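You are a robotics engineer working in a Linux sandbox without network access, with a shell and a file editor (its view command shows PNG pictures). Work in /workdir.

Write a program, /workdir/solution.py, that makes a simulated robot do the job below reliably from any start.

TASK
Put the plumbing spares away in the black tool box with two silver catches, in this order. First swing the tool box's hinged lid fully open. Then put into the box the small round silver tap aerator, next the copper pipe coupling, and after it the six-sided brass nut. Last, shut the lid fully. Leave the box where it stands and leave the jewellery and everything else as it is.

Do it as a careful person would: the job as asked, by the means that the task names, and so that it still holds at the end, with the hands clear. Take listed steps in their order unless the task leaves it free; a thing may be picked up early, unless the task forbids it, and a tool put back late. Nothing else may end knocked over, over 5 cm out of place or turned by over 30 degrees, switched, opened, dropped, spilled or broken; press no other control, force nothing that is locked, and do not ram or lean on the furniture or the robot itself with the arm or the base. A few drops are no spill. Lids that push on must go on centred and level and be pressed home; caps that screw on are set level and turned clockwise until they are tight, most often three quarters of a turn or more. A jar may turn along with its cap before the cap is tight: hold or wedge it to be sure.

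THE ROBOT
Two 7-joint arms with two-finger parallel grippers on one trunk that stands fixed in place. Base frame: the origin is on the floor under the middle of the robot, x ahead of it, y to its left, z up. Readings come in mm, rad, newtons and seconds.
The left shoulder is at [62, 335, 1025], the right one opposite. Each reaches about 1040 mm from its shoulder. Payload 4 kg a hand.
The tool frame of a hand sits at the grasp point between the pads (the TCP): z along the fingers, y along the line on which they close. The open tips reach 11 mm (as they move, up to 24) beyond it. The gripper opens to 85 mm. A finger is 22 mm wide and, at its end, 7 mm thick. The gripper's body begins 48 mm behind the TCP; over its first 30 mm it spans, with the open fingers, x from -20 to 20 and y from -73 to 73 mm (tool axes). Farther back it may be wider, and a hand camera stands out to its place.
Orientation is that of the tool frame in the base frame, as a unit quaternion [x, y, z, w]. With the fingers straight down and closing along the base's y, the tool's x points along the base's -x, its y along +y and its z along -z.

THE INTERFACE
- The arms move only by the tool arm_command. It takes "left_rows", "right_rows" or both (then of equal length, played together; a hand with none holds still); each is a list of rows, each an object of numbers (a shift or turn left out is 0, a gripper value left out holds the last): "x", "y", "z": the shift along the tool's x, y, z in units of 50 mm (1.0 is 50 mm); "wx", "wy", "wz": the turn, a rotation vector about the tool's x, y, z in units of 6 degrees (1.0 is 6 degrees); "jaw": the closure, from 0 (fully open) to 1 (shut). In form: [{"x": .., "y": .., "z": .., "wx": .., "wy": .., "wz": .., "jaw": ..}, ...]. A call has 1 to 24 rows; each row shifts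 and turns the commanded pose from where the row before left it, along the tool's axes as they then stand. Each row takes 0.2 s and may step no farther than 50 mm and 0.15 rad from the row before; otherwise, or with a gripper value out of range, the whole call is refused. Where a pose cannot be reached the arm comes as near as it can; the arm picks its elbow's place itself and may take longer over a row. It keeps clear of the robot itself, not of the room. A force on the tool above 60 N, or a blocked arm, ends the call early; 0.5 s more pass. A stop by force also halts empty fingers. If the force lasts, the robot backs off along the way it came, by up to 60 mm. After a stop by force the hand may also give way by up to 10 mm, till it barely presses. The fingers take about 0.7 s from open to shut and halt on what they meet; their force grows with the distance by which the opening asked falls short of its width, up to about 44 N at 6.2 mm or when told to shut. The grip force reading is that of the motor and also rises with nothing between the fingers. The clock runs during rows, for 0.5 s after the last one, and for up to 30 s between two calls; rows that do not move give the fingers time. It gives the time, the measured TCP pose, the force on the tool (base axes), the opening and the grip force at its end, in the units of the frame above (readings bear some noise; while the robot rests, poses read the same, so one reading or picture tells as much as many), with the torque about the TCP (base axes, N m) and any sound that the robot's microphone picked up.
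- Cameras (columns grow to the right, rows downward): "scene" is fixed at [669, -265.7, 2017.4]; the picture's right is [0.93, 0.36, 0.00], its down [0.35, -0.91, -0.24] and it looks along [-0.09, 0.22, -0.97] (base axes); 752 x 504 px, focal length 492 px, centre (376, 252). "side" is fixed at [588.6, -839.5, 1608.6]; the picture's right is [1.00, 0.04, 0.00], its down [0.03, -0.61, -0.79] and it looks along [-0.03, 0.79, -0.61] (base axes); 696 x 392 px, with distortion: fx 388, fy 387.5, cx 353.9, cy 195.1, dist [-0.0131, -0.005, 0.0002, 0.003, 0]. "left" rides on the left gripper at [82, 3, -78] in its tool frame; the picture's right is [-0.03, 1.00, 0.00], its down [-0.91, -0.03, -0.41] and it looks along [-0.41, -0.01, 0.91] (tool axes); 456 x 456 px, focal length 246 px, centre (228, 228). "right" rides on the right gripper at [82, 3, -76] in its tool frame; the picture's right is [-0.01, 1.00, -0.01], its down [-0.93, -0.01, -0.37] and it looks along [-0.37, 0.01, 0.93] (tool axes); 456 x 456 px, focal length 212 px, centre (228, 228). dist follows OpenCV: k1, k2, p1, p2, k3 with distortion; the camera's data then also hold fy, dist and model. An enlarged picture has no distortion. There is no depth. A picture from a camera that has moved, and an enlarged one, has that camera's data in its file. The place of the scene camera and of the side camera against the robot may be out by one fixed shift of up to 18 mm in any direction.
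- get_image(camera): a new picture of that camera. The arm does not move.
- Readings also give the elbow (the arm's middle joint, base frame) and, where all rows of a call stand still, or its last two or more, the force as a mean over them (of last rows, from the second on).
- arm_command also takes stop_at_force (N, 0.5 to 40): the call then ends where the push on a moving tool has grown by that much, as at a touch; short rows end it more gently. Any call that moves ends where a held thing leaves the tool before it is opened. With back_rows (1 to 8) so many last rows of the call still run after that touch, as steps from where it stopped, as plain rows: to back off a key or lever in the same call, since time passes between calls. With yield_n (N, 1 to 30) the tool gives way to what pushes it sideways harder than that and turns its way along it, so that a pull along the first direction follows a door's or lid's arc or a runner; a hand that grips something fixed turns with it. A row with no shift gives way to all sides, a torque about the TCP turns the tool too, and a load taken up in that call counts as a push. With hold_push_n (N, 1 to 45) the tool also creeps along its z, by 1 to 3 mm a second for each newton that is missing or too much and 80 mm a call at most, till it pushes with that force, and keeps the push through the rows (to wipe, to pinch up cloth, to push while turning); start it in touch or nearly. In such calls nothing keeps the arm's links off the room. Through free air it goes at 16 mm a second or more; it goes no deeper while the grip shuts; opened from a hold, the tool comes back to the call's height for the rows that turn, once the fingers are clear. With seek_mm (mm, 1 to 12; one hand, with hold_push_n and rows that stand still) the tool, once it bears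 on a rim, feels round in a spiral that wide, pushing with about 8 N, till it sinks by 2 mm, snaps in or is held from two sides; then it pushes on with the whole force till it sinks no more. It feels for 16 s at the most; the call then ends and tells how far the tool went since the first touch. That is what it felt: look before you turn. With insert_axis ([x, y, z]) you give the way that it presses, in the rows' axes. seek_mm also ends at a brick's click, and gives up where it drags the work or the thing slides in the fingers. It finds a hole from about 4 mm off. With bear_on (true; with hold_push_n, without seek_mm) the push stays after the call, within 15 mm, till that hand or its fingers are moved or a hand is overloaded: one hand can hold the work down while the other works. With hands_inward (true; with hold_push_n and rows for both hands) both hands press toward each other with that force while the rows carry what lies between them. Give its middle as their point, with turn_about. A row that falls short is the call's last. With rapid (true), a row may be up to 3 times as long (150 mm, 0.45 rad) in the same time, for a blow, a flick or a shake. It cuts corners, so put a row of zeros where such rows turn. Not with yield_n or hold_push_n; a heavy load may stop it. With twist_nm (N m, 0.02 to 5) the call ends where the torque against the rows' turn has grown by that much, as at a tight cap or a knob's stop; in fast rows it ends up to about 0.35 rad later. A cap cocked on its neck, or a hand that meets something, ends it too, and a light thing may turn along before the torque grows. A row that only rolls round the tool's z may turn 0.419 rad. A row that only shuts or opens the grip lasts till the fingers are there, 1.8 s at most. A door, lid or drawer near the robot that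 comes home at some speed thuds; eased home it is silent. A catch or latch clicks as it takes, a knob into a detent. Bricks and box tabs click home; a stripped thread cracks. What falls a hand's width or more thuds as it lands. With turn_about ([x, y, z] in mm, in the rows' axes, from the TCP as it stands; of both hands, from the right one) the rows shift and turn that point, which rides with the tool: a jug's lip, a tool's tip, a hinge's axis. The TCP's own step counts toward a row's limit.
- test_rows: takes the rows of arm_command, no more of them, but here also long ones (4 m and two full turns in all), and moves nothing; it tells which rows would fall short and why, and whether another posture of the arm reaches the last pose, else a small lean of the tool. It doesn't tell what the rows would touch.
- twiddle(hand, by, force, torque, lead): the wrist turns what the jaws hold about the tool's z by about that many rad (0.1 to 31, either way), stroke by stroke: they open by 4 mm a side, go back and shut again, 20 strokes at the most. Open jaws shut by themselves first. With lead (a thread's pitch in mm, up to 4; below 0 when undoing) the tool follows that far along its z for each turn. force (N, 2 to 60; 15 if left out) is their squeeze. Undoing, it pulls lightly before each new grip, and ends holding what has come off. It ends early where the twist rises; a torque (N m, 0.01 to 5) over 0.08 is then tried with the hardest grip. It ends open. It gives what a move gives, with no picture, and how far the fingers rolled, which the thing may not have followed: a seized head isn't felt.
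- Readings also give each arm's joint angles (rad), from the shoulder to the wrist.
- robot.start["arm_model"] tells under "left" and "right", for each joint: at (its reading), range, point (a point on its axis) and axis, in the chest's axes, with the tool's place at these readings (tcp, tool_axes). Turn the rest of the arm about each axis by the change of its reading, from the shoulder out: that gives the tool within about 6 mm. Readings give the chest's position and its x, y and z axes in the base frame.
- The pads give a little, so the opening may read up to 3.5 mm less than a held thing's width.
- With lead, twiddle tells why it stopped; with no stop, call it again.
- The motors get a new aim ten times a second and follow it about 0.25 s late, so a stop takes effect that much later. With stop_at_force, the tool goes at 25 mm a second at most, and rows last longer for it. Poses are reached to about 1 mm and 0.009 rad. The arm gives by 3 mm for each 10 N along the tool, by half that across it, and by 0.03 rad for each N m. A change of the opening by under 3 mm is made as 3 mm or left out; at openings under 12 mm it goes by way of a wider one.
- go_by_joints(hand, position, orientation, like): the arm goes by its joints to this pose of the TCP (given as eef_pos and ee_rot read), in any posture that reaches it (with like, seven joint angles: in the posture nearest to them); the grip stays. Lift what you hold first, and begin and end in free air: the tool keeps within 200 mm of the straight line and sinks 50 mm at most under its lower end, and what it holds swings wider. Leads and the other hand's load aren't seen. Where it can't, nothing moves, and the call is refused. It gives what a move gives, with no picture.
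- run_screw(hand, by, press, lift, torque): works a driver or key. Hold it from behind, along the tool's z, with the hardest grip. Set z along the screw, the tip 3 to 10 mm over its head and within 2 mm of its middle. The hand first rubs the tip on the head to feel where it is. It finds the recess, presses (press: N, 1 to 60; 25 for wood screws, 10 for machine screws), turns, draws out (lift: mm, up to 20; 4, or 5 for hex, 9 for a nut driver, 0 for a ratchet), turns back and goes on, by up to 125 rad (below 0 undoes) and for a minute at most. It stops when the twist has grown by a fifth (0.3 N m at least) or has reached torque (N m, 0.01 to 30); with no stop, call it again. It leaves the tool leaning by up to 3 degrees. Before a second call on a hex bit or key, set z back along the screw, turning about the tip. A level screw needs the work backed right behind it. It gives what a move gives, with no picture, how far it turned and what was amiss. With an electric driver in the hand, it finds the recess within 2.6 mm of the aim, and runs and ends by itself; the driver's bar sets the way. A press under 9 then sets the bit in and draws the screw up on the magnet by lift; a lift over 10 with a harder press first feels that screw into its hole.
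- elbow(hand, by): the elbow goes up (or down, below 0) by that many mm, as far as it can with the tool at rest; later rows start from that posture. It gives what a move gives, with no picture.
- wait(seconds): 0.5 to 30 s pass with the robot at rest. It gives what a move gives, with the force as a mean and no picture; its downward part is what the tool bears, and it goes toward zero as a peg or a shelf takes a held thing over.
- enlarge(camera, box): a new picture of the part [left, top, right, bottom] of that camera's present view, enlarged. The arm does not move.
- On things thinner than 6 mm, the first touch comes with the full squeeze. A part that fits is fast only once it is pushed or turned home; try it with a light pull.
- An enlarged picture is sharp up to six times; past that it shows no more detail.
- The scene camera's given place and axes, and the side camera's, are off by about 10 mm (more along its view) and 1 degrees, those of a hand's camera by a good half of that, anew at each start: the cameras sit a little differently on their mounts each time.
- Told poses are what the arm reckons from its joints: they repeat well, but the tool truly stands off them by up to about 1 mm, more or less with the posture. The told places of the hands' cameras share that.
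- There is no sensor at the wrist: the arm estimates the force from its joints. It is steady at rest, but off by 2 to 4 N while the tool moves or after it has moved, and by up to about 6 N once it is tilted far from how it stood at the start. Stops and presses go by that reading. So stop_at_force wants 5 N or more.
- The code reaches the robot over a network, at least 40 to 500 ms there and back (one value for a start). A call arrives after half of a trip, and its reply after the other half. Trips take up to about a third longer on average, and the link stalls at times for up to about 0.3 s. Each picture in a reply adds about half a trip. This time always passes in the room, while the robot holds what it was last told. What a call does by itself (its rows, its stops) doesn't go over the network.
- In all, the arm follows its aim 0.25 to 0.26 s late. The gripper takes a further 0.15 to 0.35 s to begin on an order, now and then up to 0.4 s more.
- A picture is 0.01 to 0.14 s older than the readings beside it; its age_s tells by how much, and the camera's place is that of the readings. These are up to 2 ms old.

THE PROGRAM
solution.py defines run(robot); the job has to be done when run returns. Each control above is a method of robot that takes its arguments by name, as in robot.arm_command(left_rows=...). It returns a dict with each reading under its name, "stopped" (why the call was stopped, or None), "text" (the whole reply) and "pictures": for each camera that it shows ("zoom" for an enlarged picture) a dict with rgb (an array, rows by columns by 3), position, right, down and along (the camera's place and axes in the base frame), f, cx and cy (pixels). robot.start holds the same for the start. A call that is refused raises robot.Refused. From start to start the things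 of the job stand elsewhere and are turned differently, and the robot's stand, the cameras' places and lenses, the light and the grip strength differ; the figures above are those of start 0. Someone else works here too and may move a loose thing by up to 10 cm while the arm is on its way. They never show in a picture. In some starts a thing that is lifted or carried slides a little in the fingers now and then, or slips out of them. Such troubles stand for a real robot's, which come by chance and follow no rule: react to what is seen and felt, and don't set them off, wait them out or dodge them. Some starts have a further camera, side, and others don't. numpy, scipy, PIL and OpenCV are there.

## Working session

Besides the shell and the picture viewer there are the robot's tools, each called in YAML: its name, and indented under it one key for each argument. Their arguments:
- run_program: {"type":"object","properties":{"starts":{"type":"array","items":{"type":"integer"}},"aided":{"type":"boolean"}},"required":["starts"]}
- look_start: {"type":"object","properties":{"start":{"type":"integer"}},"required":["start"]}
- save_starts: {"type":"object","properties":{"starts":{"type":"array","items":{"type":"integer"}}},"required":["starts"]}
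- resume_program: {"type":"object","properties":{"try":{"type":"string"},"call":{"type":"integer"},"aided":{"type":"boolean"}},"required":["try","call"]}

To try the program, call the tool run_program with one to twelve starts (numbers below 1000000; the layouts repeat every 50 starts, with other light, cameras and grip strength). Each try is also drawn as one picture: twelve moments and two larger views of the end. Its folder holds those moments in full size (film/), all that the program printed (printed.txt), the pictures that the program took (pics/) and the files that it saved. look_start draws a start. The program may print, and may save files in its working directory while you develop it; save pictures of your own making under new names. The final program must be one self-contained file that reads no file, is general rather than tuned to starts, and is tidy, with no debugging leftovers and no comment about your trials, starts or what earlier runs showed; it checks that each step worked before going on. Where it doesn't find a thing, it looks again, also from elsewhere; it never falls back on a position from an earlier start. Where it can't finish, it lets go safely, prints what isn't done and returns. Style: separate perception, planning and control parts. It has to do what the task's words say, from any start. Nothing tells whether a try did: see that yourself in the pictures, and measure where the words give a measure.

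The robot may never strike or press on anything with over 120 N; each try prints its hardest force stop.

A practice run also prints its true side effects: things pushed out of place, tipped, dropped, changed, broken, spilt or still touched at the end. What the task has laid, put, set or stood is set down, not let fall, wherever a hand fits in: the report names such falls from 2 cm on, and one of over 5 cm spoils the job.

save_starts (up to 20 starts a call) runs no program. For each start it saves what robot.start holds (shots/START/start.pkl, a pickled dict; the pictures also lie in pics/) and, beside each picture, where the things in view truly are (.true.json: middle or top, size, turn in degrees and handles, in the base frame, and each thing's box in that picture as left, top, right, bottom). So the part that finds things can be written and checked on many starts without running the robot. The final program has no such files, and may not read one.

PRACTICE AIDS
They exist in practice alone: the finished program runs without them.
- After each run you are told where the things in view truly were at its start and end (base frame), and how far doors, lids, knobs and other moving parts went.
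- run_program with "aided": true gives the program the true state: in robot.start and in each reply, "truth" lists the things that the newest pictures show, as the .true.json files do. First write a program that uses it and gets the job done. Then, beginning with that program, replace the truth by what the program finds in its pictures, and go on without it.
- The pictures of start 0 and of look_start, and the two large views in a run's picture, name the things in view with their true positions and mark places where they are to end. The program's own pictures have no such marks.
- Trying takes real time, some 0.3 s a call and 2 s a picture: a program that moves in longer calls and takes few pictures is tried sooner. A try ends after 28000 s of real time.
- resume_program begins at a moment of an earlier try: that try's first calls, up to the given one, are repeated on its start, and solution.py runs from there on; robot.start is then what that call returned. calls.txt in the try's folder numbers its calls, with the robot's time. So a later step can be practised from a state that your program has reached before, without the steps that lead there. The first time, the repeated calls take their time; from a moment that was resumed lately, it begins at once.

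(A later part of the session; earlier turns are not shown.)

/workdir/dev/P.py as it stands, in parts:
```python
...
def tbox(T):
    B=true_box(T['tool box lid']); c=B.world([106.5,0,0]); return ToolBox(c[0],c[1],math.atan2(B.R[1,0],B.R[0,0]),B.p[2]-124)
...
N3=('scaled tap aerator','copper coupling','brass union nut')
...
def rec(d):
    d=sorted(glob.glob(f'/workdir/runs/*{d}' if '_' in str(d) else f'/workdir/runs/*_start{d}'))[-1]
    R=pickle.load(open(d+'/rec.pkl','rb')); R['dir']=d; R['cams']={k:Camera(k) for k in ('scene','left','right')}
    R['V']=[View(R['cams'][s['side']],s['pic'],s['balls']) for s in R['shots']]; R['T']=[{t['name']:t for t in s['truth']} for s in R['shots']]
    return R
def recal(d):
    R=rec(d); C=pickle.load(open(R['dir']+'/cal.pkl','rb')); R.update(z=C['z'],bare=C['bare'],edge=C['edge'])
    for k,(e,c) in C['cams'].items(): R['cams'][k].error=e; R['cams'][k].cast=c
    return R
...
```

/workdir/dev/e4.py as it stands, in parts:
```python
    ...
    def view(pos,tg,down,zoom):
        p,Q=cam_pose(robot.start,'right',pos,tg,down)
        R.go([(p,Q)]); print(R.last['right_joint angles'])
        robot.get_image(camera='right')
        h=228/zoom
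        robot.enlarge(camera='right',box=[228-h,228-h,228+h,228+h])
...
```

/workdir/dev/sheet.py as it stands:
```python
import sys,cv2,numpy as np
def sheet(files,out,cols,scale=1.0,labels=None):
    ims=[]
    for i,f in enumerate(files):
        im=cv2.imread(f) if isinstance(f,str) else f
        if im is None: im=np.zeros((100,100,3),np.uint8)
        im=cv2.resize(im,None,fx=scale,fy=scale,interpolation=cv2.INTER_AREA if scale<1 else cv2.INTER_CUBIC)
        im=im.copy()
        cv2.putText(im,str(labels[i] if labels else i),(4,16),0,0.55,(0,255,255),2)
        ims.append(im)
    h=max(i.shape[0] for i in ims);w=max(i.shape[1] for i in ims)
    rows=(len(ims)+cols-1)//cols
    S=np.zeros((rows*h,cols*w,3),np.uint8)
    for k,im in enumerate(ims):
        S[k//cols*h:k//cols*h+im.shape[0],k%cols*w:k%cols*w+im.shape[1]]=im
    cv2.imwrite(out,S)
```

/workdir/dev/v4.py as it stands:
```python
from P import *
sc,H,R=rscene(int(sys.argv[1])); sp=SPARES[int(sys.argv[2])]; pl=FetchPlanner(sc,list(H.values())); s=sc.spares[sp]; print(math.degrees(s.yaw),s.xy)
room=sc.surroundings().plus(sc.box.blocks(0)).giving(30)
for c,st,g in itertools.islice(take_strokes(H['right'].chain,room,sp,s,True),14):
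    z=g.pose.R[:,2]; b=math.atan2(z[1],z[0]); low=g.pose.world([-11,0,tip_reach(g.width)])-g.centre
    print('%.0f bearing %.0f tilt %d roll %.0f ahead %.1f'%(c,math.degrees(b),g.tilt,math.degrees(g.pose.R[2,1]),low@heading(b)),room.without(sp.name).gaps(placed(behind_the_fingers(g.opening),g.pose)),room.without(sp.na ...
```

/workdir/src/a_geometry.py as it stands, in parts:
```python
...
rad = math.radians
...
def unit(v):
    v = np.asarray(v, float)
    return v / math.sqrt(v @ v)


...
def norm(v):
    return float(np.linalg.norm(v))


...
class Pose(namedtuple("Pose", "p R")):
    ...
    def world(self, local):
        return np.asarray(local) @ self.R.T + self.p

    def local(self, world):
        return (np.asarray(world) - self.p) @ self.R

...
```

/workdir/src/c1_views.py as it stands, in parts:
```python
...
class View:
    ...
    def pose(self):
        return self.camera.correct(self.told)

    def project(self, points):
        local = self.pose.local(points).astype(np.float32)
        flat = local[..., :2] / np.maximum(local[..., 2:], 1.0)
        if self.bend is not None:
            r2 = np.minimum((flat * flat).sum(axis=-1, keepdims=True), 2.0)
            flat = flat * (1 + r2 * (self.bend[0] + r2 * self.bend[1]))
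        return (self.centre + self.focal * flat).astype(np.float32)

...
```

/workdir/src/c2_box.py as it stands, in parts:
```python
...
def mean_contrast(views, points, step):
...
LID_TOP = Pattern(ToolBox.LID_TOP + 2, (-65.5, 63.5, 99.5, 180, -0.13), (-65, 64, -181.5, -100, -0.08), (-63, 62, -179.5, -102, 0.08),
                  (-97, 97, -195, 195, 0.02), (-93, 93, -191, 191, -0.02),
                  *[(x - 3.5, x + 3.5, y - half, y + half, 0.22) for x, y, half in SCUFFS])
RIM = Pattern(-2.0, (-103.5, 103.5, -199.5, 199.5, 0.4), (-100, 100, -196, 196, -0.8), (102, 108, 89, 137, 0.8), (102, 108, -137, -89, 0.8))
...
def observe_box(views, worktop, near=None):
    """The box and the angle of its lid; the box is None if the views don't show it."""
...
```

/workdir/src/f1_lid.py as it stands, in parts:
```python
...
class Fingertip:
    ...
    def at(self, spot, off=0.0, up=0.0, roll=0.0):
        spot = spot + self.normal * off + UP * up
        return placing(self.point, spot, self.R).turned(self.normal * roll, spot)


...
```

```bash
cd /workdir && grep -A14 "take False" runs/043_start176/detail.txt | cut -c1-200 | grep -E "cand|SEARCH"; grep -B9 "take False" runs/043_start176/detail.txt | grep cand; grep -m2 "stopped in row 10 (right" runs/043_start79/detail.txt; cd dev; cat mkset.py; python3 mkset.py 043_start79 043_start229 043_start176 043_start215 043_start177 2>&1 | tail -5; python3 v4.py 79 2
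```

```text
SEARCH brass nut [820.27 259.73]
cand  nut [37, 38] [('2.89', [-0.6, 0.5], '28x26')] 6.2
cand  nut [39] [('0.98', [-0.4, 0.3], '27x26')] 6.2
cand  nut [35] [('0.94', [-0.7, 0.7], '28x27')] 6.2
  t120 l [ 352  642 1250] f[0 1 0] w0.0 r [869 -77 855] f[ 2 -2  2] w39.2 stopped in row 10 (right hand): the force on the tool changed by as much as was asked; the commanded
  t168 l [ 352  642 1250] f[ 0  1 -1] w0.0 r [871 -79 856] f[ 3 -1  2] w37.5 stopped in row 10 (right hand): the force on the tool changed by as much as was asked; the commanded
"""calibrates each recorded run once; saves camera errors, casts, worktop"""
from P import *
for d in sys.argv[1:]:
    R=rec(d); f=R['dir']+'/cal.pkl'
    if os.path.exists(f): continue
    ev=R['events'][0][1]; sc=Scene(); sc.cameras=R['cams']
    V=[R['V'][i] for i in ev]; ok=sc.establish(V)
    t=[T for T in R['T'] if 'tool box lid' in T]
    if t: sc.establish(V,tbox(t[0]).worktop)
    pickle.dump(dict(z=sc.worktop,cams={k:(c.error,c.cast) for k,c in sc.cameras.items()},bare=sc.clutter.bare,edge=sc.clutter.front_edge),open(f,'wb'))
    print(d,ok,sc.worktop,len(R['V']))
043_start79 True 816.9987041528809 57
043_start229 True 817.0030414698701 61
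043_start176 True 818.9988252115212 49
043_start215 True 816.0065641989146 35
043_start177 True 808.9983558998186 64
14.061134830721324 [888.08 -35.07]
68 bearing 69 tilt 66 roll -0 ahead 5.1 [  5.11 -20.99] [49.2  0.4] 0.987
77 bearing 64 tilt 66 roll -0 ahead -0.3 [  2.21 -15.  ] [45.62  2.  ] 0.952
80 bearing 68 tilt 66 roll -9 ahead 5.1 [  7.73 -22.59] [50.56 -1.2 ] 0.983
81 bearing 68 tilt 54 roll 9 ahead -3.2 [  4.34 -18.19] [46.61  3.19] 0.987
82 bearing 65 tilt 66 roll 9 ahead -0.3 [  2.51 -13.  ] [44.98  3.19] 0.956
82 bearing 69 tilt 60 roll 9 ahead -1.8 [  7.45 -19.79] [46.55  3.19] 0.986
83 bearing 69 tilt 66 roll -0 ahead -0.3 [  5.11 -22.59] [47.52  0.39] 0.984
89 bearing 63 tilt 66 roll -9 ahead -0.3 [  2.4 -13. ] [46.67  0.  ] 0.947
90 bearing 66 tilt 54 roll -9 ahead -3.2 [  2.45 -18.19] [48.19  0.  ] 0.980
90 bearing 64 tilt 60 roll -9 ahead -1.8 [  2.38 -17.  ] [47.37  0.  ] 0.962
91 bearing 68 tilt 66 roll -9 ahead -0.3 [  7.73 -21.  ] [48.43  0.  ] 0.979
95 bearing 68 tilt 66 roll -9 ahead 10.6 [  6.16 -21.79] [52.68 -1.2 ] 0.986
```

```bash
cd /workdir/dev && cat > v6.py <<'E'
from P import *
for d,k,idx in (('043_start176',2,(35,37)),):
    R=rec(d)
    for i in idx: print(d,i,R['T'][i][N3[k]]['centre'])
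for d,k in (('043_start171',2),('043_start215',0),('043_start229',0)):
    R=rec(d); last=None
    for i,T in enumerate(R['T']):
        c=np.round(T[N3[k]]['centre'])
        if last is None or norm(c-last)>3: print(d,i,c)
        last=c
R=rec('043_start79')
print([(i,s['side'],s['phase']) for i,s in enumerate(R['shots'])][8:24])
ims=[R['shots'][i]['pic']['rgb'][:,:,::-1] for i in (9,10,11)]
cv2.imwrite('o.png',np.hstack(ims))
E
python3 v6.py
```

```text
043_start176 35 [821.0, 259.0, 825.0]
043_start176 37 [759.0, 324.0, 825.0]
043_start171 0 [ 554. -311.  809.]
043_start171 18 [ 584. -254.  809.]
043_start171 22 [684. 157. 813.]
043_start215 0 [ 760. -156.  826.]
043_start215 14 [ 706. -148.  826.]
043_start215 18 [785.  28. 830.]
043_start215 31 [786.  33. 830.]
043_start229 0 [ 726. -181.  827.]
043_start229 40 [ 761. -263.  827.]
043_start229 44 [710.  44. 831.]
[(8, 'right', 'survey'), (9, 'right', 'survey'), (10, 'right', 'survey'), (11, 'right', 'survey'), (12, 'right', 'survey'), (13, 'right', 'survey'), (14, 'right', 'survey'), (15, 'right', 'survey'), (16, 'right', 'survey'), (17, 'right', 'survey'), (18, 'right', 'survey'), (19, 'right', 'survey'), (20, 'right', 'survey'), (21, 'right', 'survey'), (22, 'right', 'survey'), (23, 'right', 'survey')]
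```

View /workdir/dev/o.png

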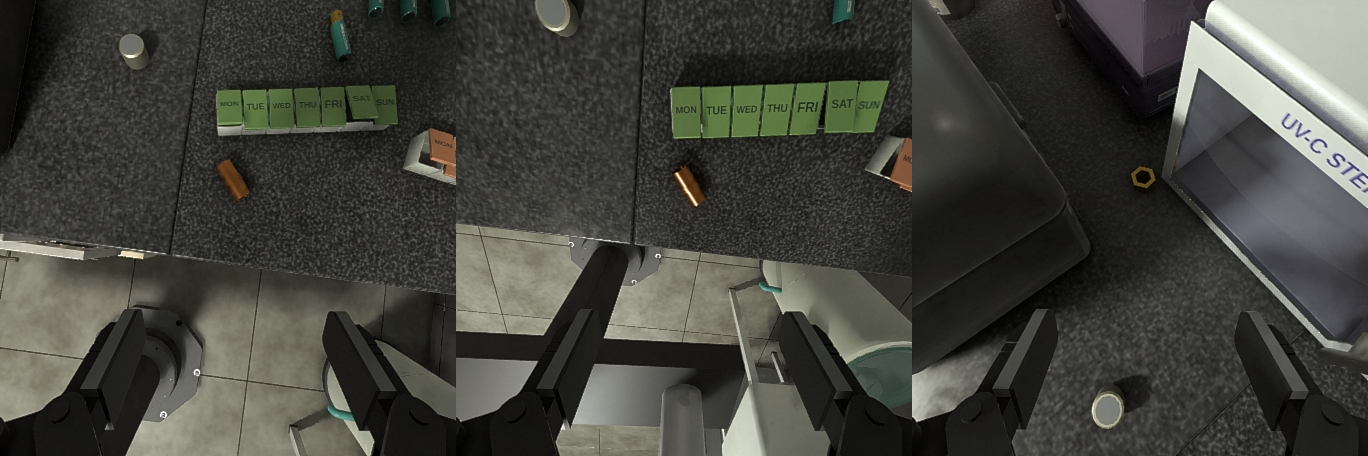

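```bash
cd /workdir && cat src/c2_box.py src/h2_lid.py
```

```text
# ----------------------------------------------------------------------------
# Perception: the tool box
# ----------------------------------------------------------------------------


def contrast(tone, step):
    """The edges and spots of a picture with this many mm to a cell, the strong ones damped."""
    return np.tanh((blur(tone, 1.5 / step) - blur(tone, 6 / step)) / 0.03)


def mean_contrast(views, points, step):
    total, count = np.zeros(points.shape[:2], np.float32), np.zeros(points.shape[:2], np.float32)
    for view in views:
        tone, seen = view.warp(points, view.tone)
        total += contrast(tone, step) * seen
        count += seen
    return total / (count + 0.3), count > 0


class Pattern:
    """The look of a face of the box, drawn from rectangles (x0, x1, y0, y1, tone) about the face's middle."""

    GRID = Grid((-225, -225), (226, 226), 1.5)

    def __init__(self, height, *rectangles):
        self.height = height
        x, y = np.moveaxis(self.GRID.xy, 2, 0)

        def between(v, low, high):
            return np.clip(np.minimum(v - low, high - v) / self.GRID.step + 0.5, 0, 1)

        tone = sum(shade * between(x, x0, x1) * between(y, y0, y1) for x0, x1, y0, y1, shade in rectangles)
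        self.image = contrast(tone, self.GRID.step)
        marked = np.abs(self.image) > 0.15
        self.points, self.weights = self.GRID.xy[marked], self.image[marked] / (self.image[marked] ** 2).sum()

    def search(self, views, worktop, grid, yaws):
        """The (x, y, yaw) at which the pattern fits best."""
        found, _ = mean_contrast(views, grid.at(worktop + ToolBox.HINGE_HEIGHT + self.height), grid.step)
        offsets = Grid((-225, -225), (226, 226), grid.step).xy
        best = []
        for yaw in yaws:
            cells = self.GRID.index(offsets @ turn([0, 0, yaw])[:2, :2]).astype(np.float32)
            kernel = cv2.remap(self.image, cells[..., 1], cells[..., 0], cv2.INTER_LINEAR)
            fit = cv2.filter2D(found, -1, kernel, borderType=cv2.BORDER_CONSTANT)
            best.append((fit.max(), *grid.xy.reshape(-1, 2)[fit.argmax()], yaw))
        return np.array(max(best)[1:])

    def refine(self, views, worktop, guess, angle=0.0):
        """The exact (x, y, yaw) near the guess, and how well the pattern fits there (about 0 to 1) if it is raised by a small angle."""
        grid = Grid(guess[:2] - 250, guess[:2] + 250, self.GRID.step)
        rise = angle * ((grid.xy - guess[:2]) @ heading(guess[2])[:2] + ToolBox.MIDDLE)
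        found, seen = mean_contrast(views, grid.at(worktop + ToolBox.HINGE_HEIGHT + self.height + rise), grid.step)
        points = self.points - [angle * self.height, 0]

        def under(image, x):
            cells = grid.index(points @ turn([0, 0, x[2]])[:2, :2].T + x[:2])
            return ndimage.map_coordinates(image, cells.T, order=1)

        simplex = guess + np.vstack([np.zeros(3), np.diag([2, 2, 0.015])])
        best = optimize.minimize(lambda x: -under(found, x) @ self.weights, guess, method="Nelder-Mead",
                                 options={"initial_simplex": simplex, "maxfev": 90})
        share = under(seen.astype(np.float32), best.x).mean()
        return best.x, -best.fun / max(share, 0.3)


SCUFFS = ((-83, 173.5, 5), (-66, 1.5, 6), (-27.5, 16, 7), (3, -114, 10), (-43.5, -184, 3), (70, 122, 12), (72, -76.5, 4.5))
LID_TOP = Pattern(ToolBox.LID_TOP + 2, (-65.5, 63.5, 99.5, 180, -0.13), (-65, 64, -181.5, -100, -0.08), (-63, 62, -179.5, -102, 0.08),
                  (-97, 97, -195, 195, 0.02), (-93, 93, -191, 191, -0.02),
                  *[(x - 3.5, x + 3.5, y - half, y + half, 0.22) for x, y, half in SCUFFS])
RIM = Pattern(-2.0, (-103.5, 103.5, -199.5, 199.5, 0.4), (-100, 100, -196, 196, -0.8), (102, 108, 89, 137, 0.8), (102, 108, -137, -89, 0.8))


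def find_box(views, worktop, pattern, near, angles):
    """The (fit, angle, box) that suits this pattern best, anywhere or near where the box was."""
    if near is None:
        grid, yaws = Grid(*WORK_AREA, 3.0), np.radians(np.arange(0, 360, 2))
    else:
        grid, yaws = Grid(near.centre - 360, near.centre + 360, 3.0), near.yaw + np.radians(np.arange(-30, 31, 2))
    guesses = [pattern.search(views, worktop, grid, yaws)] + ([] if near is None else [np.array([*near.centre, near.yaw])])
    fits = [(*pattern.refine(views, worktop, guess, angle), angle) for guess in guesses for angle in angles]
    place, fit, angle = max(fits, key=lambda f: f[1] - f[2])
    return fit, angle, ToolBox(*place, worktop)


def lid_angle(views, box):
    """How far the raised lid stands open."""
    def fit(angle):
        lid, total = box.lid(angle), 0.0
        for pattern, outward in ((LID_TOP, 1), (RIM, -1)):
            facing = [view for view in views if outward * unit(lid.local(view.pose.p) - [box.MIDDLE, 0, 0])[2] > 0.2]
            points = lid.world(pattern.GRID.at(max(pattern.height, 0)) + [box.MIDDLE, 0, 0])
            total += (mean_contrast(facing, points, pattern.GRID.step)[0] * pattern.image).sum()
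        return total

    return max(np.radians(np.arange(75, 111, 1.5)), key=fit)


def observe_box(views, worktop, near=None):
    """The box and the angle of its lid; the box is None if the views don't show it."""
    down_fit, angle, down = find_box(views, worktop, LID_TOP, near, (0.0, ToolBox.AJAR))
    up_fit, _, up = find_box(views, worktop, RIM, near, (0.0,))
    if up_fit > max(0.3, 0.7 * down_fit):
        return up, lid_angle(views, up)
    return (down, angle) if down_fit > 0.38 else (None, 0.0)


# ----------------------------------------------------------------------------
# Control: the lid
# ----------------------------------------------------------------------------

CLUTTER_GIVES = (0.0, 25.0, 60.0)
PRY_DEPTH, PRY_FORCE = 17.0, 27.0
CLAMP_DEPTH = 15.0
PRESS_FORCE = 42.0


def eased(first, last):
    """Angles from first to last that begin and end slowly."""
    n = max(4, math.ceil(abs(last - first) / rad(2.4)))
    return first + (last - first) * (1 - np.cos(np.pi * np.arange(1, n + 1) / n)) / 2


class Pry:
    """Squeezes the box from two sides with the edges of the finger tips in the seam, and twists them like blades."""

    def __init__(self, rig, blades):
        self.rig, self.blades = rig, blades
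        self.lift = {hand: 0.0 for hand in blades}
        self.sag = {hand: np.zeros(3) for hand in blades}

    def run(self, grope):
        """Tells whether the blades have sunk in, as they do when the catch lets go. They feel for the seam from `grope` above it."""
        self._go(7, grope, mm=10)
        idle = {hand: hand.force for hand in self.blades}
        self.lift = {hand: grope - self._height(hand) for hand in self.blades}
        self._go(-7, grope)
        if grope:
            self._go(-7, -grope, mm=1.3)
            self.lift = {hand: self._height(hand) for hand in self.blades}
        light = self._span()
        self._go(-PRY_DEPTH)
        push = np.mean([(hand.force - idle[hand]) @ blade.tip.normal for hand, blade in self.blades.items()])
        depth = float(np.clip(PRY_DEPTH * PRY_FORCE / max(push, 1.0), PRY_DEPTH, 28))
        for hand, blade in self.blades.items():
            self.lift[hand] += float(np.clip(0.5 * ((hand.force - idle[hand]) @ UP + 1), -2, 3))
            self.sag[hand] = turn_vector(blade.tip.R @ hand.pose.R.T) * depth / PRY_DEPTH * UP
        self._go(-depth)
        sunk = max(self._span() - 3.5, light - 7)
        for twist in range(4):
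            if self._span() > sunk:
                self._go(-depth, twist=twist)
                self._go(-depth)
        freed = self._span() <= sunk
        self.rig.withdraw({hand: blade.tip.at(blade.spot, 25, 8) for hand, blade in self.blades.items()})
        return freed

    def _touch(self, hand):
        return hand.pose.world(self.blades[hand].tip.point)

    def _height(self, hand):
        return (self._touch(hand) - self.blades[hand].spot) @ UP

    def _span(self):
        return sum(self._touch(hand) @ blade.tip.normal for hand, blade in self.blades.items())

    def _go(self, off, up=0.0, twist=None, mm=3.0):
        goals = {}
        for hand, (tip, spot, rolls) in self.blades.items():
            roll = BLADE_ROLL * rolls[twist % len(rolls)] if rolls and twist is not None else 0.0
            goal = tip.at(spot, off, up + self.lift[hand], roll)
            goals[hand] = goal.turned(self.sag[hand], goal.world(tip.point))
        if not self.rig.move_together(goals, mm=mm, angle=0.05, settle=3):
            self.rig.move_together(goals, mm=mm, angle=0.05, settle=3)


class LidWork:
    """Opens and shuts the lid."""

    def __init__(self, rig, mover, looker, scene):
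        self.rig, self.mover, self.looker, self.scene = rig, mover, looker, scene
        self.hands = list(rig.hands.values())

    def open(self):
        for grope in (0, 8, 8, 11):
            if self.scene.lid == 0:
                self._unlatch(grope)
            if self.scene.lid > 0:
                self._swing(ToolBox.OPEN)
            self.looker.check_box()
            if self.scene.lid > ToolBox.OPEN - rad(5):
                return
        raise Trouble("the lid does not come fully open")

    def shut(self):
        self.looker.check_box()
        self.rig.clicked = False
        for _ in range(3):
            if self.scene.lid > ToolBox.AJAR:
                self._swing(0.0)
                self.looker.check_box()
            if self.scene.lid <= ToolBox.AJAR and self._press_home():
                return
        raise Trouble("the lid's catch does not take")

    def _rooms(self):
        return [self.scene.surroundings().giving(give) for give in CLUTTER_GIVES]

    def _take_places(self, choices, opening):
        """Brings each hand to the start of one of its strokes and returns what came with them, or None."""
        choices = {hand: list(itertools.islice(strokes, 4)) for hand, strokes in choices.items()}
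        if not all(choices.values()):
            return None
        for hand in set(self.hands) - set(choices):
            self.mover.rest(hand)
        self.rig.set_opening(opening, *choices)
        chosen = {hand: self.mover.begin(hand, strokes) for hand, strokes in choices.items()}
        chosen = {hand: chosen[hand] or self.mover.begin(hand, strokes) for hand, strokes in choices.items()}
        return chosen if all(chosen.values()) else None

    def _unlatch(self, grope):
        box = self.scene.box
        for room, station in itertools.product(self._rooms(), seam_stations(box)):
            choices = {h: list(itertools.islice(wedge_strokes(h.chain, room.plus(box.blocks(0)), *station[h.side]), 4)) for h in self.hands}
            blades = any(blade.rolls for strokes in choices.values() for _, blade in strokes[:1]) and self._take_places(choices, 0)
            if blades:
                self.rig.set_opening(BLADE_OPENING, *[hand for hand, blade in blades.items() if blade.rolls])
                if Pry(self.rig, blades).run(grope):
                    self.scene.lid = box.AJAR
                return
        raise Trouble("the hands cannot get at the lid's seam")

    def _swing(self, finish):
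        angles = np.linspace(self.scene.lid, finish, 8)
        if not any(swing(room, angles) for room in self._rooms() for swing in (self._swing_between_hands, self._swing_by_handle)):
            raise Trouble("the hands cannot follow the lid")
        self.scene.lid = finish

    def _swing_between_hands(self, room, angles):
        """Swings the lid clamped by its ends. While shutting, this takes back what the box has slid from its place."""
        box, opening = self.scene.box, angles[-1] > angles[0]
        ends = {hand: np.sign(box.along @ LEFT) * (1 if hand.side == "left" else -1) for hand in self.hands}
        for home, out in itertools.product([box] if opening else [self.scene.home, box], (165, 140, 115)):
            course = lid_course(box, home, angles)
            tips = self._take_places({h: clamp_strokes(h.chain, room, course, ends[h], out) for h in self.hands}, 0)
            if tips:
                break
        else:
            return False

        def poses(stand, angle, off):
            return {hand: tip.at(lid_spot(stand, angle, ends[hand], out), off) for hand, tip in tips.items()}

        first = angles[0] + rad(2.5) * opening
        last = angles[-1] + (rad(1.5) if opening else -rad(1.0))
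        self.rig.move_together(poses(box, angles[0] - rad(1.5) * opening, 6))
        self.rig.move_together(poses(box, first, -CLAMP_DEPTH), mm=3, settle=2)
        arc = [poses(*step, -CLAMP_DEPTH) for step in lid_course(box, home, eased(first, last))]
        self.rig.play({hand: [step[hand] for step in arc] for hand in tips}, settle=2)
        self.rig.withdraw({hand: tip.at(hand.pose.world(tip.point), 30) for hand, tip in tips.items()})
        return True

    def _swing_by_handle(self, room, angles):
        box = self.scene.box
        for hand in sorted(self.hands, key=lambda h: h.chain.shoulder @ box.front):
            chosen = self._take_places({hand: handle_strokes(hand.chain, room, box, angles)}, HANDLE_OPENING)
            if chosen:
                break
        else:
            return False
        grip = chosen[hand]
        last = angles[-1] - rad(3.0) * (angles[-1] < angles[0])
        self.rig.move(hand, box.lid(angles[0]).then(grip), mm=8, settle=1)
        self.rig.set_opening(0, hand)
        if abs(hand.opening - box.HANDLE_WIDTH) < 6:
            self.rig.play({hand: [box.lid(angle).then(grip) for angle in eased(angles[0], last)]}, settle=2)
        self.rig.set_opening(HANDLE_OPENING, hand)
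        self.rig.withdraw({hand: hand.aim.shifted(hand.aim.R @ grip.R.T @ UP * 45)})
        return True

    def _press_home(self):
        """Presses on the lid, harder till its catch has been heard to take; tells whether it has."""
        box = self.scene.box
        front = box.pose.world([box.FRONT, 0, 0])
        spots = [box.pose.world([out, along, box.LID_TOP]) for out in (175, 150) for along in range(-120, 121, 60)]
        for room, hand in itertools.product(self._rooms(), sorted(self.hands, key=lambda h: norm(h.chain.shoulder - front))):
            chosen = self._take_places({hand: press_strokes(hand.chain, room.plus(box.blocks(box.AJAR)), spots)}, 0)
            if chosen:
                break
        else:
            raise Trouble("no hand can press on the lid")
        tip, spot = chosen[hand]
        self.rig.move(hand, tip.at(spot, 14), mm=10, settle=3)
        idle = hand.force
        for depth in range(2, 33, 5):
            self.rig.move(hand, tip.at(spot, -depth), mm=3, settle=3)
            if (hand.force - idle) @ UP > (12 if self.rig.clicked else PRESS_FORCE):
                break
        self.rig.withdraw({hand: tip.at(spot, 45)})
        return self.rig.clicked
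```

```bash
cd /workdir && cat src/c1_views.py src/f3_views.py
```

```text
# ----------------------------------------------------------------------------
# Perception: pictures and cameras
# ----------------------------------------------------------------------------


def blur(image, sigma):
    return cv2.GaussianBlur(np.asarray(image, np.float32), (0, 0), sigma)


def disc(radius):
    return cv2.getStructuringElement(cv2.MORPH_ELLIPSE, (2 * round(radius) + 1,) * 2)


def grow(mask, radius):
    return cv2.dilate(mask.astype(np.uint8), disc(radius)) > 0


def shrink(mask, radius):
    return cv2.erode(mask.astype(np.uint8), disc(radius)) > 0


class Grid:
    """A level raster over the worktop; its rows run along x and its columns along y."""

    def __init__(self, low, high, step):
        self.low, self.step = np.array(low, float), step
        self.xy = np.stack(np.meshgrid(*(np.arange(a, b, step) for a, b in zip(low, high)), indexing="ij"), axis=-1)
        self.shape = self.xy.shape[:2]

    def at(self, z):
        return np.dstack([self.xy, np.broadcast_to(z, self.shape)]).astype(np.float32)

    def place(self, index):
        return self.low + np.asarray(index) * self.step

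    def index(self, xy):
        return (np.asarray(xy) - self.low) / self.step

    def cells(self, places):
        return tuple(np.clip(self.index(places).round().astype(int), 0, np.subtract(self.shape, 1)).T)


class Camera:
    """A camera, with the correction that turns its told pose into its true one."""

    def __init__(self, name):
        self.name, self.error = name, np.zeros(6)
        self.cast, self.cast_weight = np.zeros(3), 0
        self.spread = np.array([12, 12, 22, 0.018, 0.018, 0.018]) * (0.5 if name in SIDES else 1)

    def correct(self, told, error=None):
        error = (self.error if error is None else error) * self.spread
        return told.then(Pose(error[:3], turn(error[3:])))


class View:
    """One picture. `balls` are the parts of the robot that may hide things in it."""

    def __init__(self, camera, picture, balls):
        self.camera, self.rgb = camera, np.ascontiguousarray(picture["rgb"])
        self.told = Pose(np.array(picture["position"], float), axes_zx(picture["along"], np.array(picture["right"], float)))
        self.focal = np.array([picture["f"], picture.get("fy", picture["f"])], np.float32)
        self.centre = np.array([picture["cx"], picture["cy"]], np.float32) - 0.5
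        self.bend = picture.get("dist")
        self.clear = np.ones(self.rgb.shape[:2], np.uint8)
        ring = np.array([heading(a) for a in np.arange(12) * math.pi / 6])
        for *middle, radius in balls:
            sight = middle - self.told.p
            rim = middle + ring @ axes_zx(sight, self.told.R[:, 0]).T * (radius * 1.1 + 0.03 * norm(sight))
            if self.told.local(rim)[:, 2].min() > 4:
                cv2.fillConvexPoly(self.clear, self.project(rim).astype(np.int32), 0)

    @property
    def pose(self):
        return self.camera.correct(self.told)

    def project(self, points):
        local = self.pose.local(points).astype(np.float32)
        flat = local[..., :2] / np.maximum(local[..., 2:], 1.0)
        if self.bend is not None:
            r2 = np.minimum((flat * flat).sum(axis=-1, keepdims=True), 2.0)
            flat = flat * (1 + r2 * (self.bend[0] + r2 * self.bend[1]))
        return (self.centre + self.focal * flat).astype(np.float32)

    def window(self, points):
        """The part of the picture that holds these points, as [left, top, right, bottom], or None if that is little."""
        pixels = np.clip(self.project(points), 0, self.clear.shape[::-1])
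        return [int(v) for v in (*pixels.min(axis=0), *pixels.max(axis=0))] if np.ptp(pixels, axis=0).min() > 40 else None

    def warp(self, points, *images):
        """What the images show at this two-dimensional array of points, and where they show anything."""
        pixels = self.project(points)
        shown = [cv2.remap(image, pixels, None, cv2.INTER_LINEAR, borderMode=cv2.BORDER_REPLICATE) for image in images]
        return *shown, cv2.remap(self.clear, pixels, None, cv2.INTER_NEAREST) > 0

    def tone(self):
        """Logarithmic brightness, in which a contrast is the same in light and in shade."""
        return np.log(self.rgb.mean(axis=2, dtype=np.float32) + 8)


WORK_AREA = ((380, -620), (1080, 720))


class Speckle:
    """The grain of the worktop as one view shows it, laid flat."""

    GRID = Grid(*WORK_AREA, 2.0)

    def __init__(self, view, z):
        self.view, self.z = view, z
        tone, self.seen = view.warp(self.GRID.at(z), view.tone)
        grain = blur(tone, 0.8) - blur(tone, 2.5)
        self.grain = grain / np.sqrt(blur(grain * grain, 4) + 1e-5) * self.seen

    def matches(self, other, reach, half=16):
        """Pairs of sight lines, each in its camera's frame, that meet the same patch of grain."""
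        both, pairs = shrink(self.seen & other.seen, half / 2), []
        span = round(reach / self.GRID.step)
        padded = np.pad(other.grain, span)
        for i, j in itertools.product(*(range(half, n - half, 24) for n in self.GRID.shape)):
            if both[i, j]:
                fit = cv2.matchTemplate(padded[i - half:i + half + 2 * span, j - half:j + half + 2 * span],
                                        self.grain[i - half:i + half, j - half:j + half], cv2.TM_CCORR_NORMED)
                peak = lone_peak(fit)
                if peak is not None:
                    pairs.append([[*self.GRID.place((i, j)), self.z], [*self.GRID.place(peak - span + (i, j)), self.z]])
        pairs = np.reshape(pairs, (-1, 2, 3))
        return self.view.pose.local(pairs[:, 0]), other.view.pose.local(pairs[:, 1])


def lone_peak(fit):
    """The place of a clear and sharp maximum, finer than a cell, or None."""
    i, j = np.unravel_index(fit.argmax(), fit.shape)
    if fit[i, j] < 0.4 or not (2 < i < fit.shape[0] - 3 and 2 < j < fit.shape[1] - 3):
        return None
    rest = fit.copy()
    rest[i - 2:i + 3, j - 2:j + 3] = 0
    if rest.max() > 0.7 * fit[i, j]:
        return None
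    return np.array([k + (a - c) / (2 * (a - 2 * b + c)) for k, (a, b, c) in ((i, fit[i - 1:i + 2, j]), (j, fit[i, j - 1:j + 2]))])


def calibrate(views, z, doubt):
    """Corrects the cameras so that all views agree on the worktop's grain; returns its height, known as z within `doubt`, or None."""
    cameras = list({view.camera: None for view in views})

    def misfit(x, links):
        poses = {view: view.camera.correct(view.told, x[1:].reshape(-1, 6)[cameras.index(view.camera)]) for view in views}
        gaps = []
        for pair, sights in links:
            rays = [sight @ poses[view].R.T for view, sight in zip(pair, sights)]
            a, b = (poses[view].p + ray * (x[0] - poses[view].p[2]) / ray[:, 2:] for view, ray in zip(pair, rays))
            gaps.append((a - b)[:, :2].ravel())
        return np.concatenate(gaps)

    x = np.r_[z, np.ravel([camera.error for camera in cameras])]
    for reach in (44, 12):
        links = []
        for a, b in itertools.combinations([Speckle(view, x[0]) for view in views], 2):
            fixed = not {a.view.camera.name, b.view.camera.name} <= set(SIDES)
            links.append(((a.view, b.view), a.matches(b, reach * (2 if fixed else 1))))
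        if sum(len(sights[0]) for _, sights in links) < 60:
            return None
        weight = 1.0
        for scale in (10, 4, 2, 1, 1):
            x = optimize.least_squares(lambda x: np.r_[misfit(x, links) * weight * 0.6, (x[0] - z) / doubt, x[1:]], x, max_nfev=4).x
            weight = 1 / (1 + (misfit(x, links) / scale / 2) ** 2)
        for camera, error in zip(cameras, x[1:].reshape(-1, 6)):
            camera.error = error
    return float(x[0])


# ----------------------------------------------------------------------------
# Planning: where to look from
# ----------------------------------------------------------------------------

SURVEY = {"left": [((650, 540, 1200), (790, 280)), ((610, 430, 1300), (820, 460)), ((600, 210, 1330), (820, 170)), ((610, -50, 1290), (790, -200))],
          "right": [((590, -400, 1270), (800, -400)), ((700, -380, 1240), (830, -60)), ((620, -170, 1300), (830, -100)), ((600, 60, 1310), (800, 200))]}


def survey_poses(side, shift=(0, 0, 0)):
    """Poses from which one hand's camera takes in its half of the worktop."""
    return [placing(CAMERA_PLACE, np.add(eye, shift), axes_zx(np.subtract([*target, COUNTER_HEIGHT], eye), UP)) for eye, target in SURVEY[side]]


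def look_strokes(chain, room, target, reach, avoid=()):
    """Poses that show the ground within `reach` of the target, from no place to avoid; those that show most come first."""
    patch = Grid(target[:2] - reach, target[:2] + reach + 1, reach / 6)
    screens = [b for b in room.blocks if b.name in ("box", "lid") and b.pose.p[2] > target[2]]
    choices = []
    for twist, tilt, distance in itertools.product(range(-90, 91, 30), (15, 30, 0, 45, -15), (240, 320, 420)):
        bearing = bearing_from(chain, target) + rad(twist)
        eye = target - leaning(bearing, rad(tilt))[:, 2] * (distance + reach / 2)
        if all(unit(eye - target) @ unit(other - target) < math.cos(0.3) for other in avoid):
            cost = 300 * shadow(screens, eye, patch, target[2]).mean() + abs(twist) / 5 + abs(tilt - 15) / 2 + distance / 10
            choices += [(cost + lean / 2, placing(CAMERA_PLACE, eye, leaning(bearing, rad(tilt + lean)))) for lean in (12, 30)]
    for _, pose in sorted(choices, key=lambda c: c[0]):
        stroke = Stroke([(pose, room)], hand_balls(FULL_OPENING), 20.0)
        if stroke.feasible(chain):
            yield stroke, pose


def rest_pose(side):
    s = 1 if side == "left" else -1
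    return Pose(np.array([350.0, s * 640, 1250]), axes_zx(heading(s * 0.8, rad(82)), UP))
```

```bash
cd /workdir/dev && cat > v7.py <<'E'
from P import *
R=recal('043_start176')
ev=[e[1] for e in R['events'] if e[0]=='box']; print(ev)
V=[R['V'][i] for i in ev[2]]; T=R['T'][ev[2][-1]]; box=tbox(T)
def parts(angle,views):
    lid=box.lid(angle); out=[]
    for pattern, outward in ((LID_TOP, 1), (RIM, -1)):
        facing = [view for view in views if outward * unit(lid.local(view.pose.p) - [box.MIDDLE, 0, 0])[2] > 0.2]
        points = lid.world(pattern.GRID.at(max(pattern.height, 0)) + [box.MIDDLE, 0, 0])
        out.append((len(facing),round(float((mean_contrast(facing, points, pattern.GRID.step)[0] * pattern.image).sum()))))
    return out
for a in np.arange(75,111,1.5): print(a,parts(rad(a),V),[parts(rad(a),[v])[1][1] for v in V])
ims=[]
for v in V:
    print(v.pose.p.round(), unit(box.lid(rad(105)).local(v.pose.p)-[106,0,0]).round(2))
    im=np.ascontiguousarray(np.clip((v.rgb[:,:,::-1]/255.)**.6*255,0,255).astype(np.uint8))
    for a,c in ((105,(0,255,0)),(84,(0,0,255))):
        for p in v.project(box.lid(rad(a)).world(np.array([[211,199,0],[211,-199,0],[211,0,0],[211,0,54]]))): cv2.circle(im,tuple(int(x) for x in p),3,c,1)
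    ims.append(cv2.resize(im,(int(im.shape[1]*456/im.shape[0]),456)))
cv2.imwrite('o.png',np.hstack(ims))
E
python3 v7.py; grep "box err" ../runs/04[0-3]*/detail.txt | grep "/105" | awk '{print $(NF-2)}' | sort | uniq -c
```

```text
[[0, 1, 2, 3, 4, 5, 6, 7, 8], [0, 1, 2, 3, 4, 5, 6, 7, 8], [12, 13, 14], [16, 17, 18], [20, 21, 22], [24, 25, 26], [42, 43, 44], [46, 47, 48]]
75.0 [(1, -26), (0, 0)] [0, 0, 0]
76.5 [(1, -68), (0, 0)] [0, 0, 0]
78.0 [(1, 29), (0, 0)] [0, 0, 0]
79.5 [(0, 0), (0, 0)] [0, 0, 0]
81.0 [(0, 0), (0, 0)] [0, 0, 0]
82.5 [(0, 0), (0, 0)] [0, 0, 0]
84.0 [(0, 0), (1, 521)] [521, 0, 0]
85.5 [(0, 0), (1, 532)] [532, 0, 0]
87.0 [(0, 0), (1, 976)] [976, 0, 0]
88.5 [(0, 0), (1, 1147)] [1147, 0, 0]
90.0 [(0, 0), (2, 710)] [1613, -501, 0]
91.5 [(0, 0), (2, 820)] [1623, -258, 0]
93.0 [(0, 0), (2, 1636)] [2310, 328, 0]
94.5 [(0, 0), (2, 1595)] [2045, 596, 0]
96.0 [(0, 0), (3, 1452)] [2370, 1008, -230]
97.5 [(0, 0), (3, 2067)] [2743, 1460, 446]
99.0 [(0, 0), (3, 2531)] [2902, 1785, 1084]
100.5 [(0, 0), (3, 2553)] [3025, 1945, 1076]
102.0 [(0, 0), (3, 2898)] [2981, 2332, 1540]
103.5 [(0, 0), (3, 3239)] [2957, 2667, 2019]
105.0 [(0, 0), (3, 4048)] [3432, 3103, 2732]
106.5 [(0, 0), (3, 2620)] [2329, 2531, 1473]
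108.0 [(0, 0), (3, 1377)] [1206, 1679, 774]
109.5 [(0, 0), (3, 1441)] [1153, 1299, 1251]
[ 838.   61. 1917.] [ 0.8  -0.17 -0.58]
[ 548.  228. 1347.] [ 0.8   0.27 -0.53]
[ 531.  100. 1348.] [ 0.91 -0.1  -0.41]
      3 102/105.0
      5 104/105.0
     76 105/105.0
      1 106/105.0
      2 84/105.0
      1 87/105.0
```

View /workdir/dev/o.png

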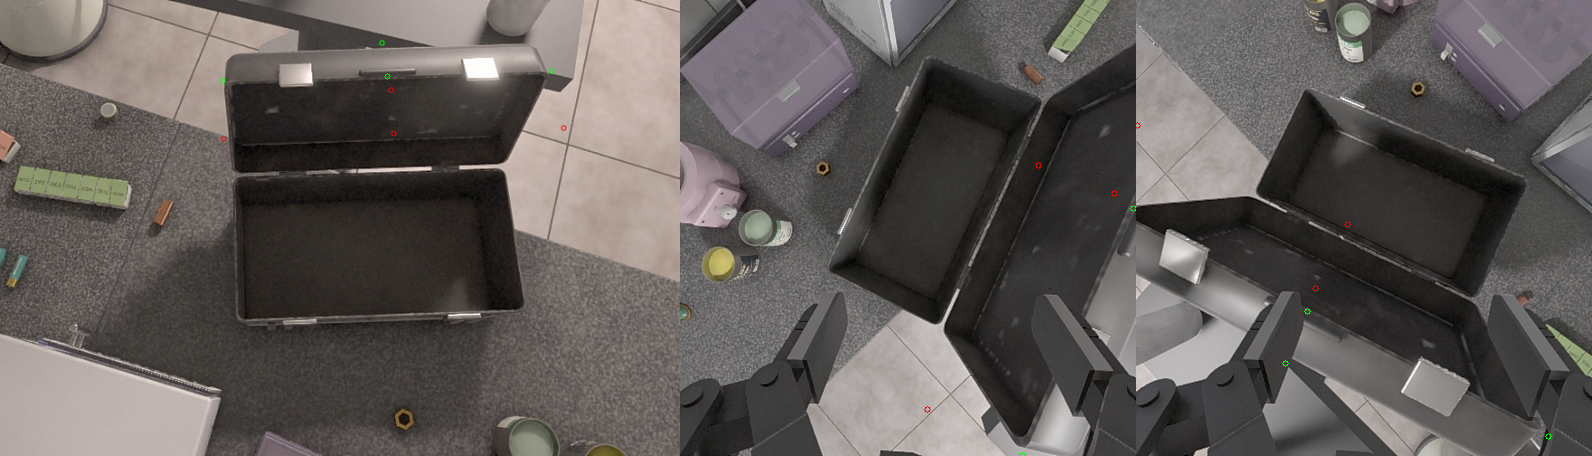

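```bash
cd /workdir/dev && grep -n "box err" ../runs/043_start176/detail.txt; cat > v8.py <<'E'
from P import *
R=recal('043_start176')
ev=[e[1] for e in R['events'] if e[0]=='box']
for e in ev[2:7]:
    V=[R['V'][i] for i in e]; T=R['T'][e[-1]]; tb=tbox(T)
    box,lid=observe_box(V,R['z'],tb); print(e,tb.pose.local(box.pose.p).round(1),math.degrees(lid))
    def parts(angle,views):
        lid=box.lid(angle); out=[]
        for pattern, outward in ((LID_TOP, 1), (RIM, -1)):
            facing = [view for view in views if outward * unit(lid.local(view.pose.p) - [box.MIDDLE, 0, 0])[2] > 0.2]
            points = lid.world(pattern.GRID.at(max(pattern.height, 0)) + [box.MIDDLE, 0, 0])
            out.append(round(float((mean_contrast(facing, points, pattern.GRID.step)[0] * pattern.image).sum())))
        return sum(out)
    print([parts(rad(a),V) for a in np.arange(75,111,1.5)])
E
python3 v8.py
```

```text
21:box err [ 1.8  0.8 -1.1] -0.2 lid 0/-0.0 moved 0
29:box err [ 1.9  0.8 -0.2] -0.2 lid 0/-0.0 moved 0
94:box err [-2.2  2.1 -0.2] 0.1 lid 84/105.0 moved 3
113:box err [-1.2  1.8 -0.2] -0.2 lid 87/105.0 moved 4
132:box err [-1.8  1.2 -0.2] -0.3 lid 84/105.0 moved 4
150:box err [-1.8  1.3 -0.2] 0.1 lid 104/105.0 moved 4
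267:box err [-1.6  1.4 -0.2] 0.1 lid 105/105.0 moved 4
284:box err [ 1.3  0.7 -0.2] -0.4 lid 0/-0.0 moved 9
[12, 13, 14] [-2.1  1.8 -0. ] 84.0
[-183, 63, 8, 0, 0, 0, 1907, 1688, 1487, 1315, 1345, 1209, 1141, 967, 1014, 950, 1147, 766, 1273, 1473, 1407, -431, -882, -607]
[16, 17, 18] [-1.2  2.1 -0. ] 87.0
[8, -61, 40, -76, 55, 87, 1777, 1851, 1934, 1805, 1612, 1619, 1492, 1406, 1379, 1154, 1319, 934, 1404, 1548, 1832, -7, -722, -414]
[20, 21, 22] [-1.8  1.8 -0. ] 84.0
[-152, 135, 293, -49, -124, 109, 2087, 1883, 1738, 1492, 1551, 1521, 1423, 1391, 1283, 1425, 1649, 1337, 1636, 1952, 2035, 335, -569, -316]
[24, 25, 26] [-1.8  1.1 -0. ] 103.5
[-129, -65, 22, 0, 0, 0, 1290, 1290, 1081, 1105, 1034, 1138, 1103, 997, 923, 791, 1199, 630, 1153, 1483, 1286, -506, -918, -615]
[42, 43, 44] [-1.5  1.3 -0. ] 105.00000000000001
[-113, -5, 10, 0, 0, 0, 1516, 1647, 1428, 1278, 1398, 1309, 1264, 1131, 1115, 1335, 1466, 1076, 1476, 1716, 1723, -228, -679, -408]
```

```bash
cd /workdir/dev && cat > v9.py <<'E'
from P import *
def la2(views, box, pw, sh):
    def fit(angle):
        lid, total = box.lid(angle), 0.0
        for view in views:
            facing = unit(lid.local(view.pose.p) - [box.MIDDLE, 0, 0])[2]
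            pattern = LID_TOP if facing > 0 else RIM
            points = lid.world(pattern.GRID.at(max(pattern.height, 0)) + [box.MIDDLE, 0, 0])
            found, _ = mean_contrast([view], points, pattern.GRID.step)
            total += abs(facing)**pw * cv2.matchTemplate(found, pattern.image[sh:-sh, sh:-sh], cv2.TM_CCORR).max()
        return total
    A=np.arange(75, 111, 1.5); f=np.array([fit(rad(a)) for a in A])
    return A[f.argmax()], f[A<100.1].max()/f[A>100.1].max()
def one(d):
    R=recal(d); out=[]
    ev=[e[1] for e in R['events'] if e[0]=='box']
    for e in ev[2:]:
        V=[R['V'][i] for i in e]; T=R['T'][e[-1]]
        if T['tool box lid']['now']<60: continue
        tb=tbox(T); box,lid=observe_box(V,R['z'],tb)
        out.append('%s true %.0f old %.0f'%(d,T['tool box lid']['now'],math.degrees(lid))+''.join(' | %.0f %.2f'%la2(V,box,*k) for k in ((1,2),(.5,2))))
    return out
from multiprocessing import Pool
cv2.setNumThreads(1)
with Pool(os.cpu_count()) as p:
    for o in p.imap(one,[os.path.basename(os.path.dirname(f)) for f in sorted(glob.glob('/workdir/runs/*/cal.pkl'))]):
        for l in o[:1] if '176' not in str(o) else o: print(l)
E
nproc; time python3 v9.py
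```

```text
2
036_start100 true 105 old 104 | 105 0.83 | 105 0.87
036_start54 true 105 old 105 | 104 0.71 | 104 0.74
036_start55 true 105 old 105 | 105 0.71 | 105 0.72
036_start61 true 105 old 105 | 106 0.80 | 106 0.85
037_start115 true 105 old 102 | 102 0.79 | 102 0.78
037_start116 true 105 old 105 | 105 0.65 | 105 0.62
037_start56 true 105 old 105 | 105 0.79 | 105 0.81
037_start58 true 105 old 105 | 105 0.65 | 105 0.74
037_start60 true 105 old 105 | 105 0.71 | 105 0.63
037_start77 true 105 old 104 | 105 0.80 | 105 0.83
038_start107 true 105 old 105 | 105 0.70 | 105 0.77
038_start110 true 105 old 105 | 105 0.64 | 105 0.59
038_start129 true 105 old 105 | 105 0.55 | 105 0.52
038_start53 true 105 old 105 | 105 0.69 | 105 0.71
038_start59 true 105 old 105 | 105 0.81 | 105 0.82
038_start69 true 105 old 104 | 105 0.85 | 105 0.89
038_start70 true 105 old 105 | 105 0.56 | 105 0.49
038_start74 true 105 old 105 | 104 0.79 | 104 0.78
038_start76 true 105 old 102 | 105 0.88 | 105 0.93
038_start78 true 105 old 105 | 105 0.84 | 105 0.82
039_start52 true 105 old 105 | 104 0.45 | 104 0.48
039_start62 true 105 old 105 | 105 0.44 | 105 0.45
039_start63 true 105 old 105 | 105 0.50 | 105 0.48
039_start64 true 105 old 105 | 105 0.19 | 105 0.21
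039_start67 true 105 old 105 | 105 0.43 | 105 0.46
039_start68 true 105 old 105 | 105 0.34 | 105 0.37
039_start69 true 105 old 104 | 104 0.67 | 104 0.72
039_start70 true 105 old 105 | 105 0.41 | 105 0.46
040_start107 true 105 old 106 | 105 0.20 | 105 0.27
040_start110 true 105 old 105 | 105 0.30 | 105 0.34
040_start115 true 105 old 105 | 105 0.34 | 105 0.39
040_start53 true 105 old 105 | 105 0.33 | 105 0.40
040_start62 true 105 old 105 | 105 0.36 | 105 0.37
040_start71 true 105 old 105 | 105 0.36 | 105 0.38
040_start72 true 105 old 105 | 105 0.38 | 105 0.44
040_start73 true 105 old 105 | 105 0.47 | 105 0.54
040_start75 true 105 old 105 | 105 0.28 | 105 0.30
040_start76 true 105 old 102 | 105 0.65 | 105 0.73
042_start179 true 105 old 105 | 105 0.40 | 105 0.42
043_start176 true 105 old 84 | 105 0.67 | 105 0.74
043_start176 true 105 old 87 | 105 0.62 | 105 0.65
043_start176 true 105 old 84 | 105 0.70 | 105 0.75
043_start176 true 105 old 104 | 105 0.66 | 105 0.73
043_start176 true 105 old 105 | 105 0.65 | 105 0.73
043_start177 true 105 old 104 | 105 0.56 | 105 0.60
043_start215 true 105 old 104 | 105 0.49 | 105 0.54
043_start229 true 105 old 105 | 105 0.33 | 105 0.36
043_start79 true 105 old 105 | 105 0.42 | 105 0.46
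real	1m25.407s
user	2m38.125s
sys	0m10.718s
```

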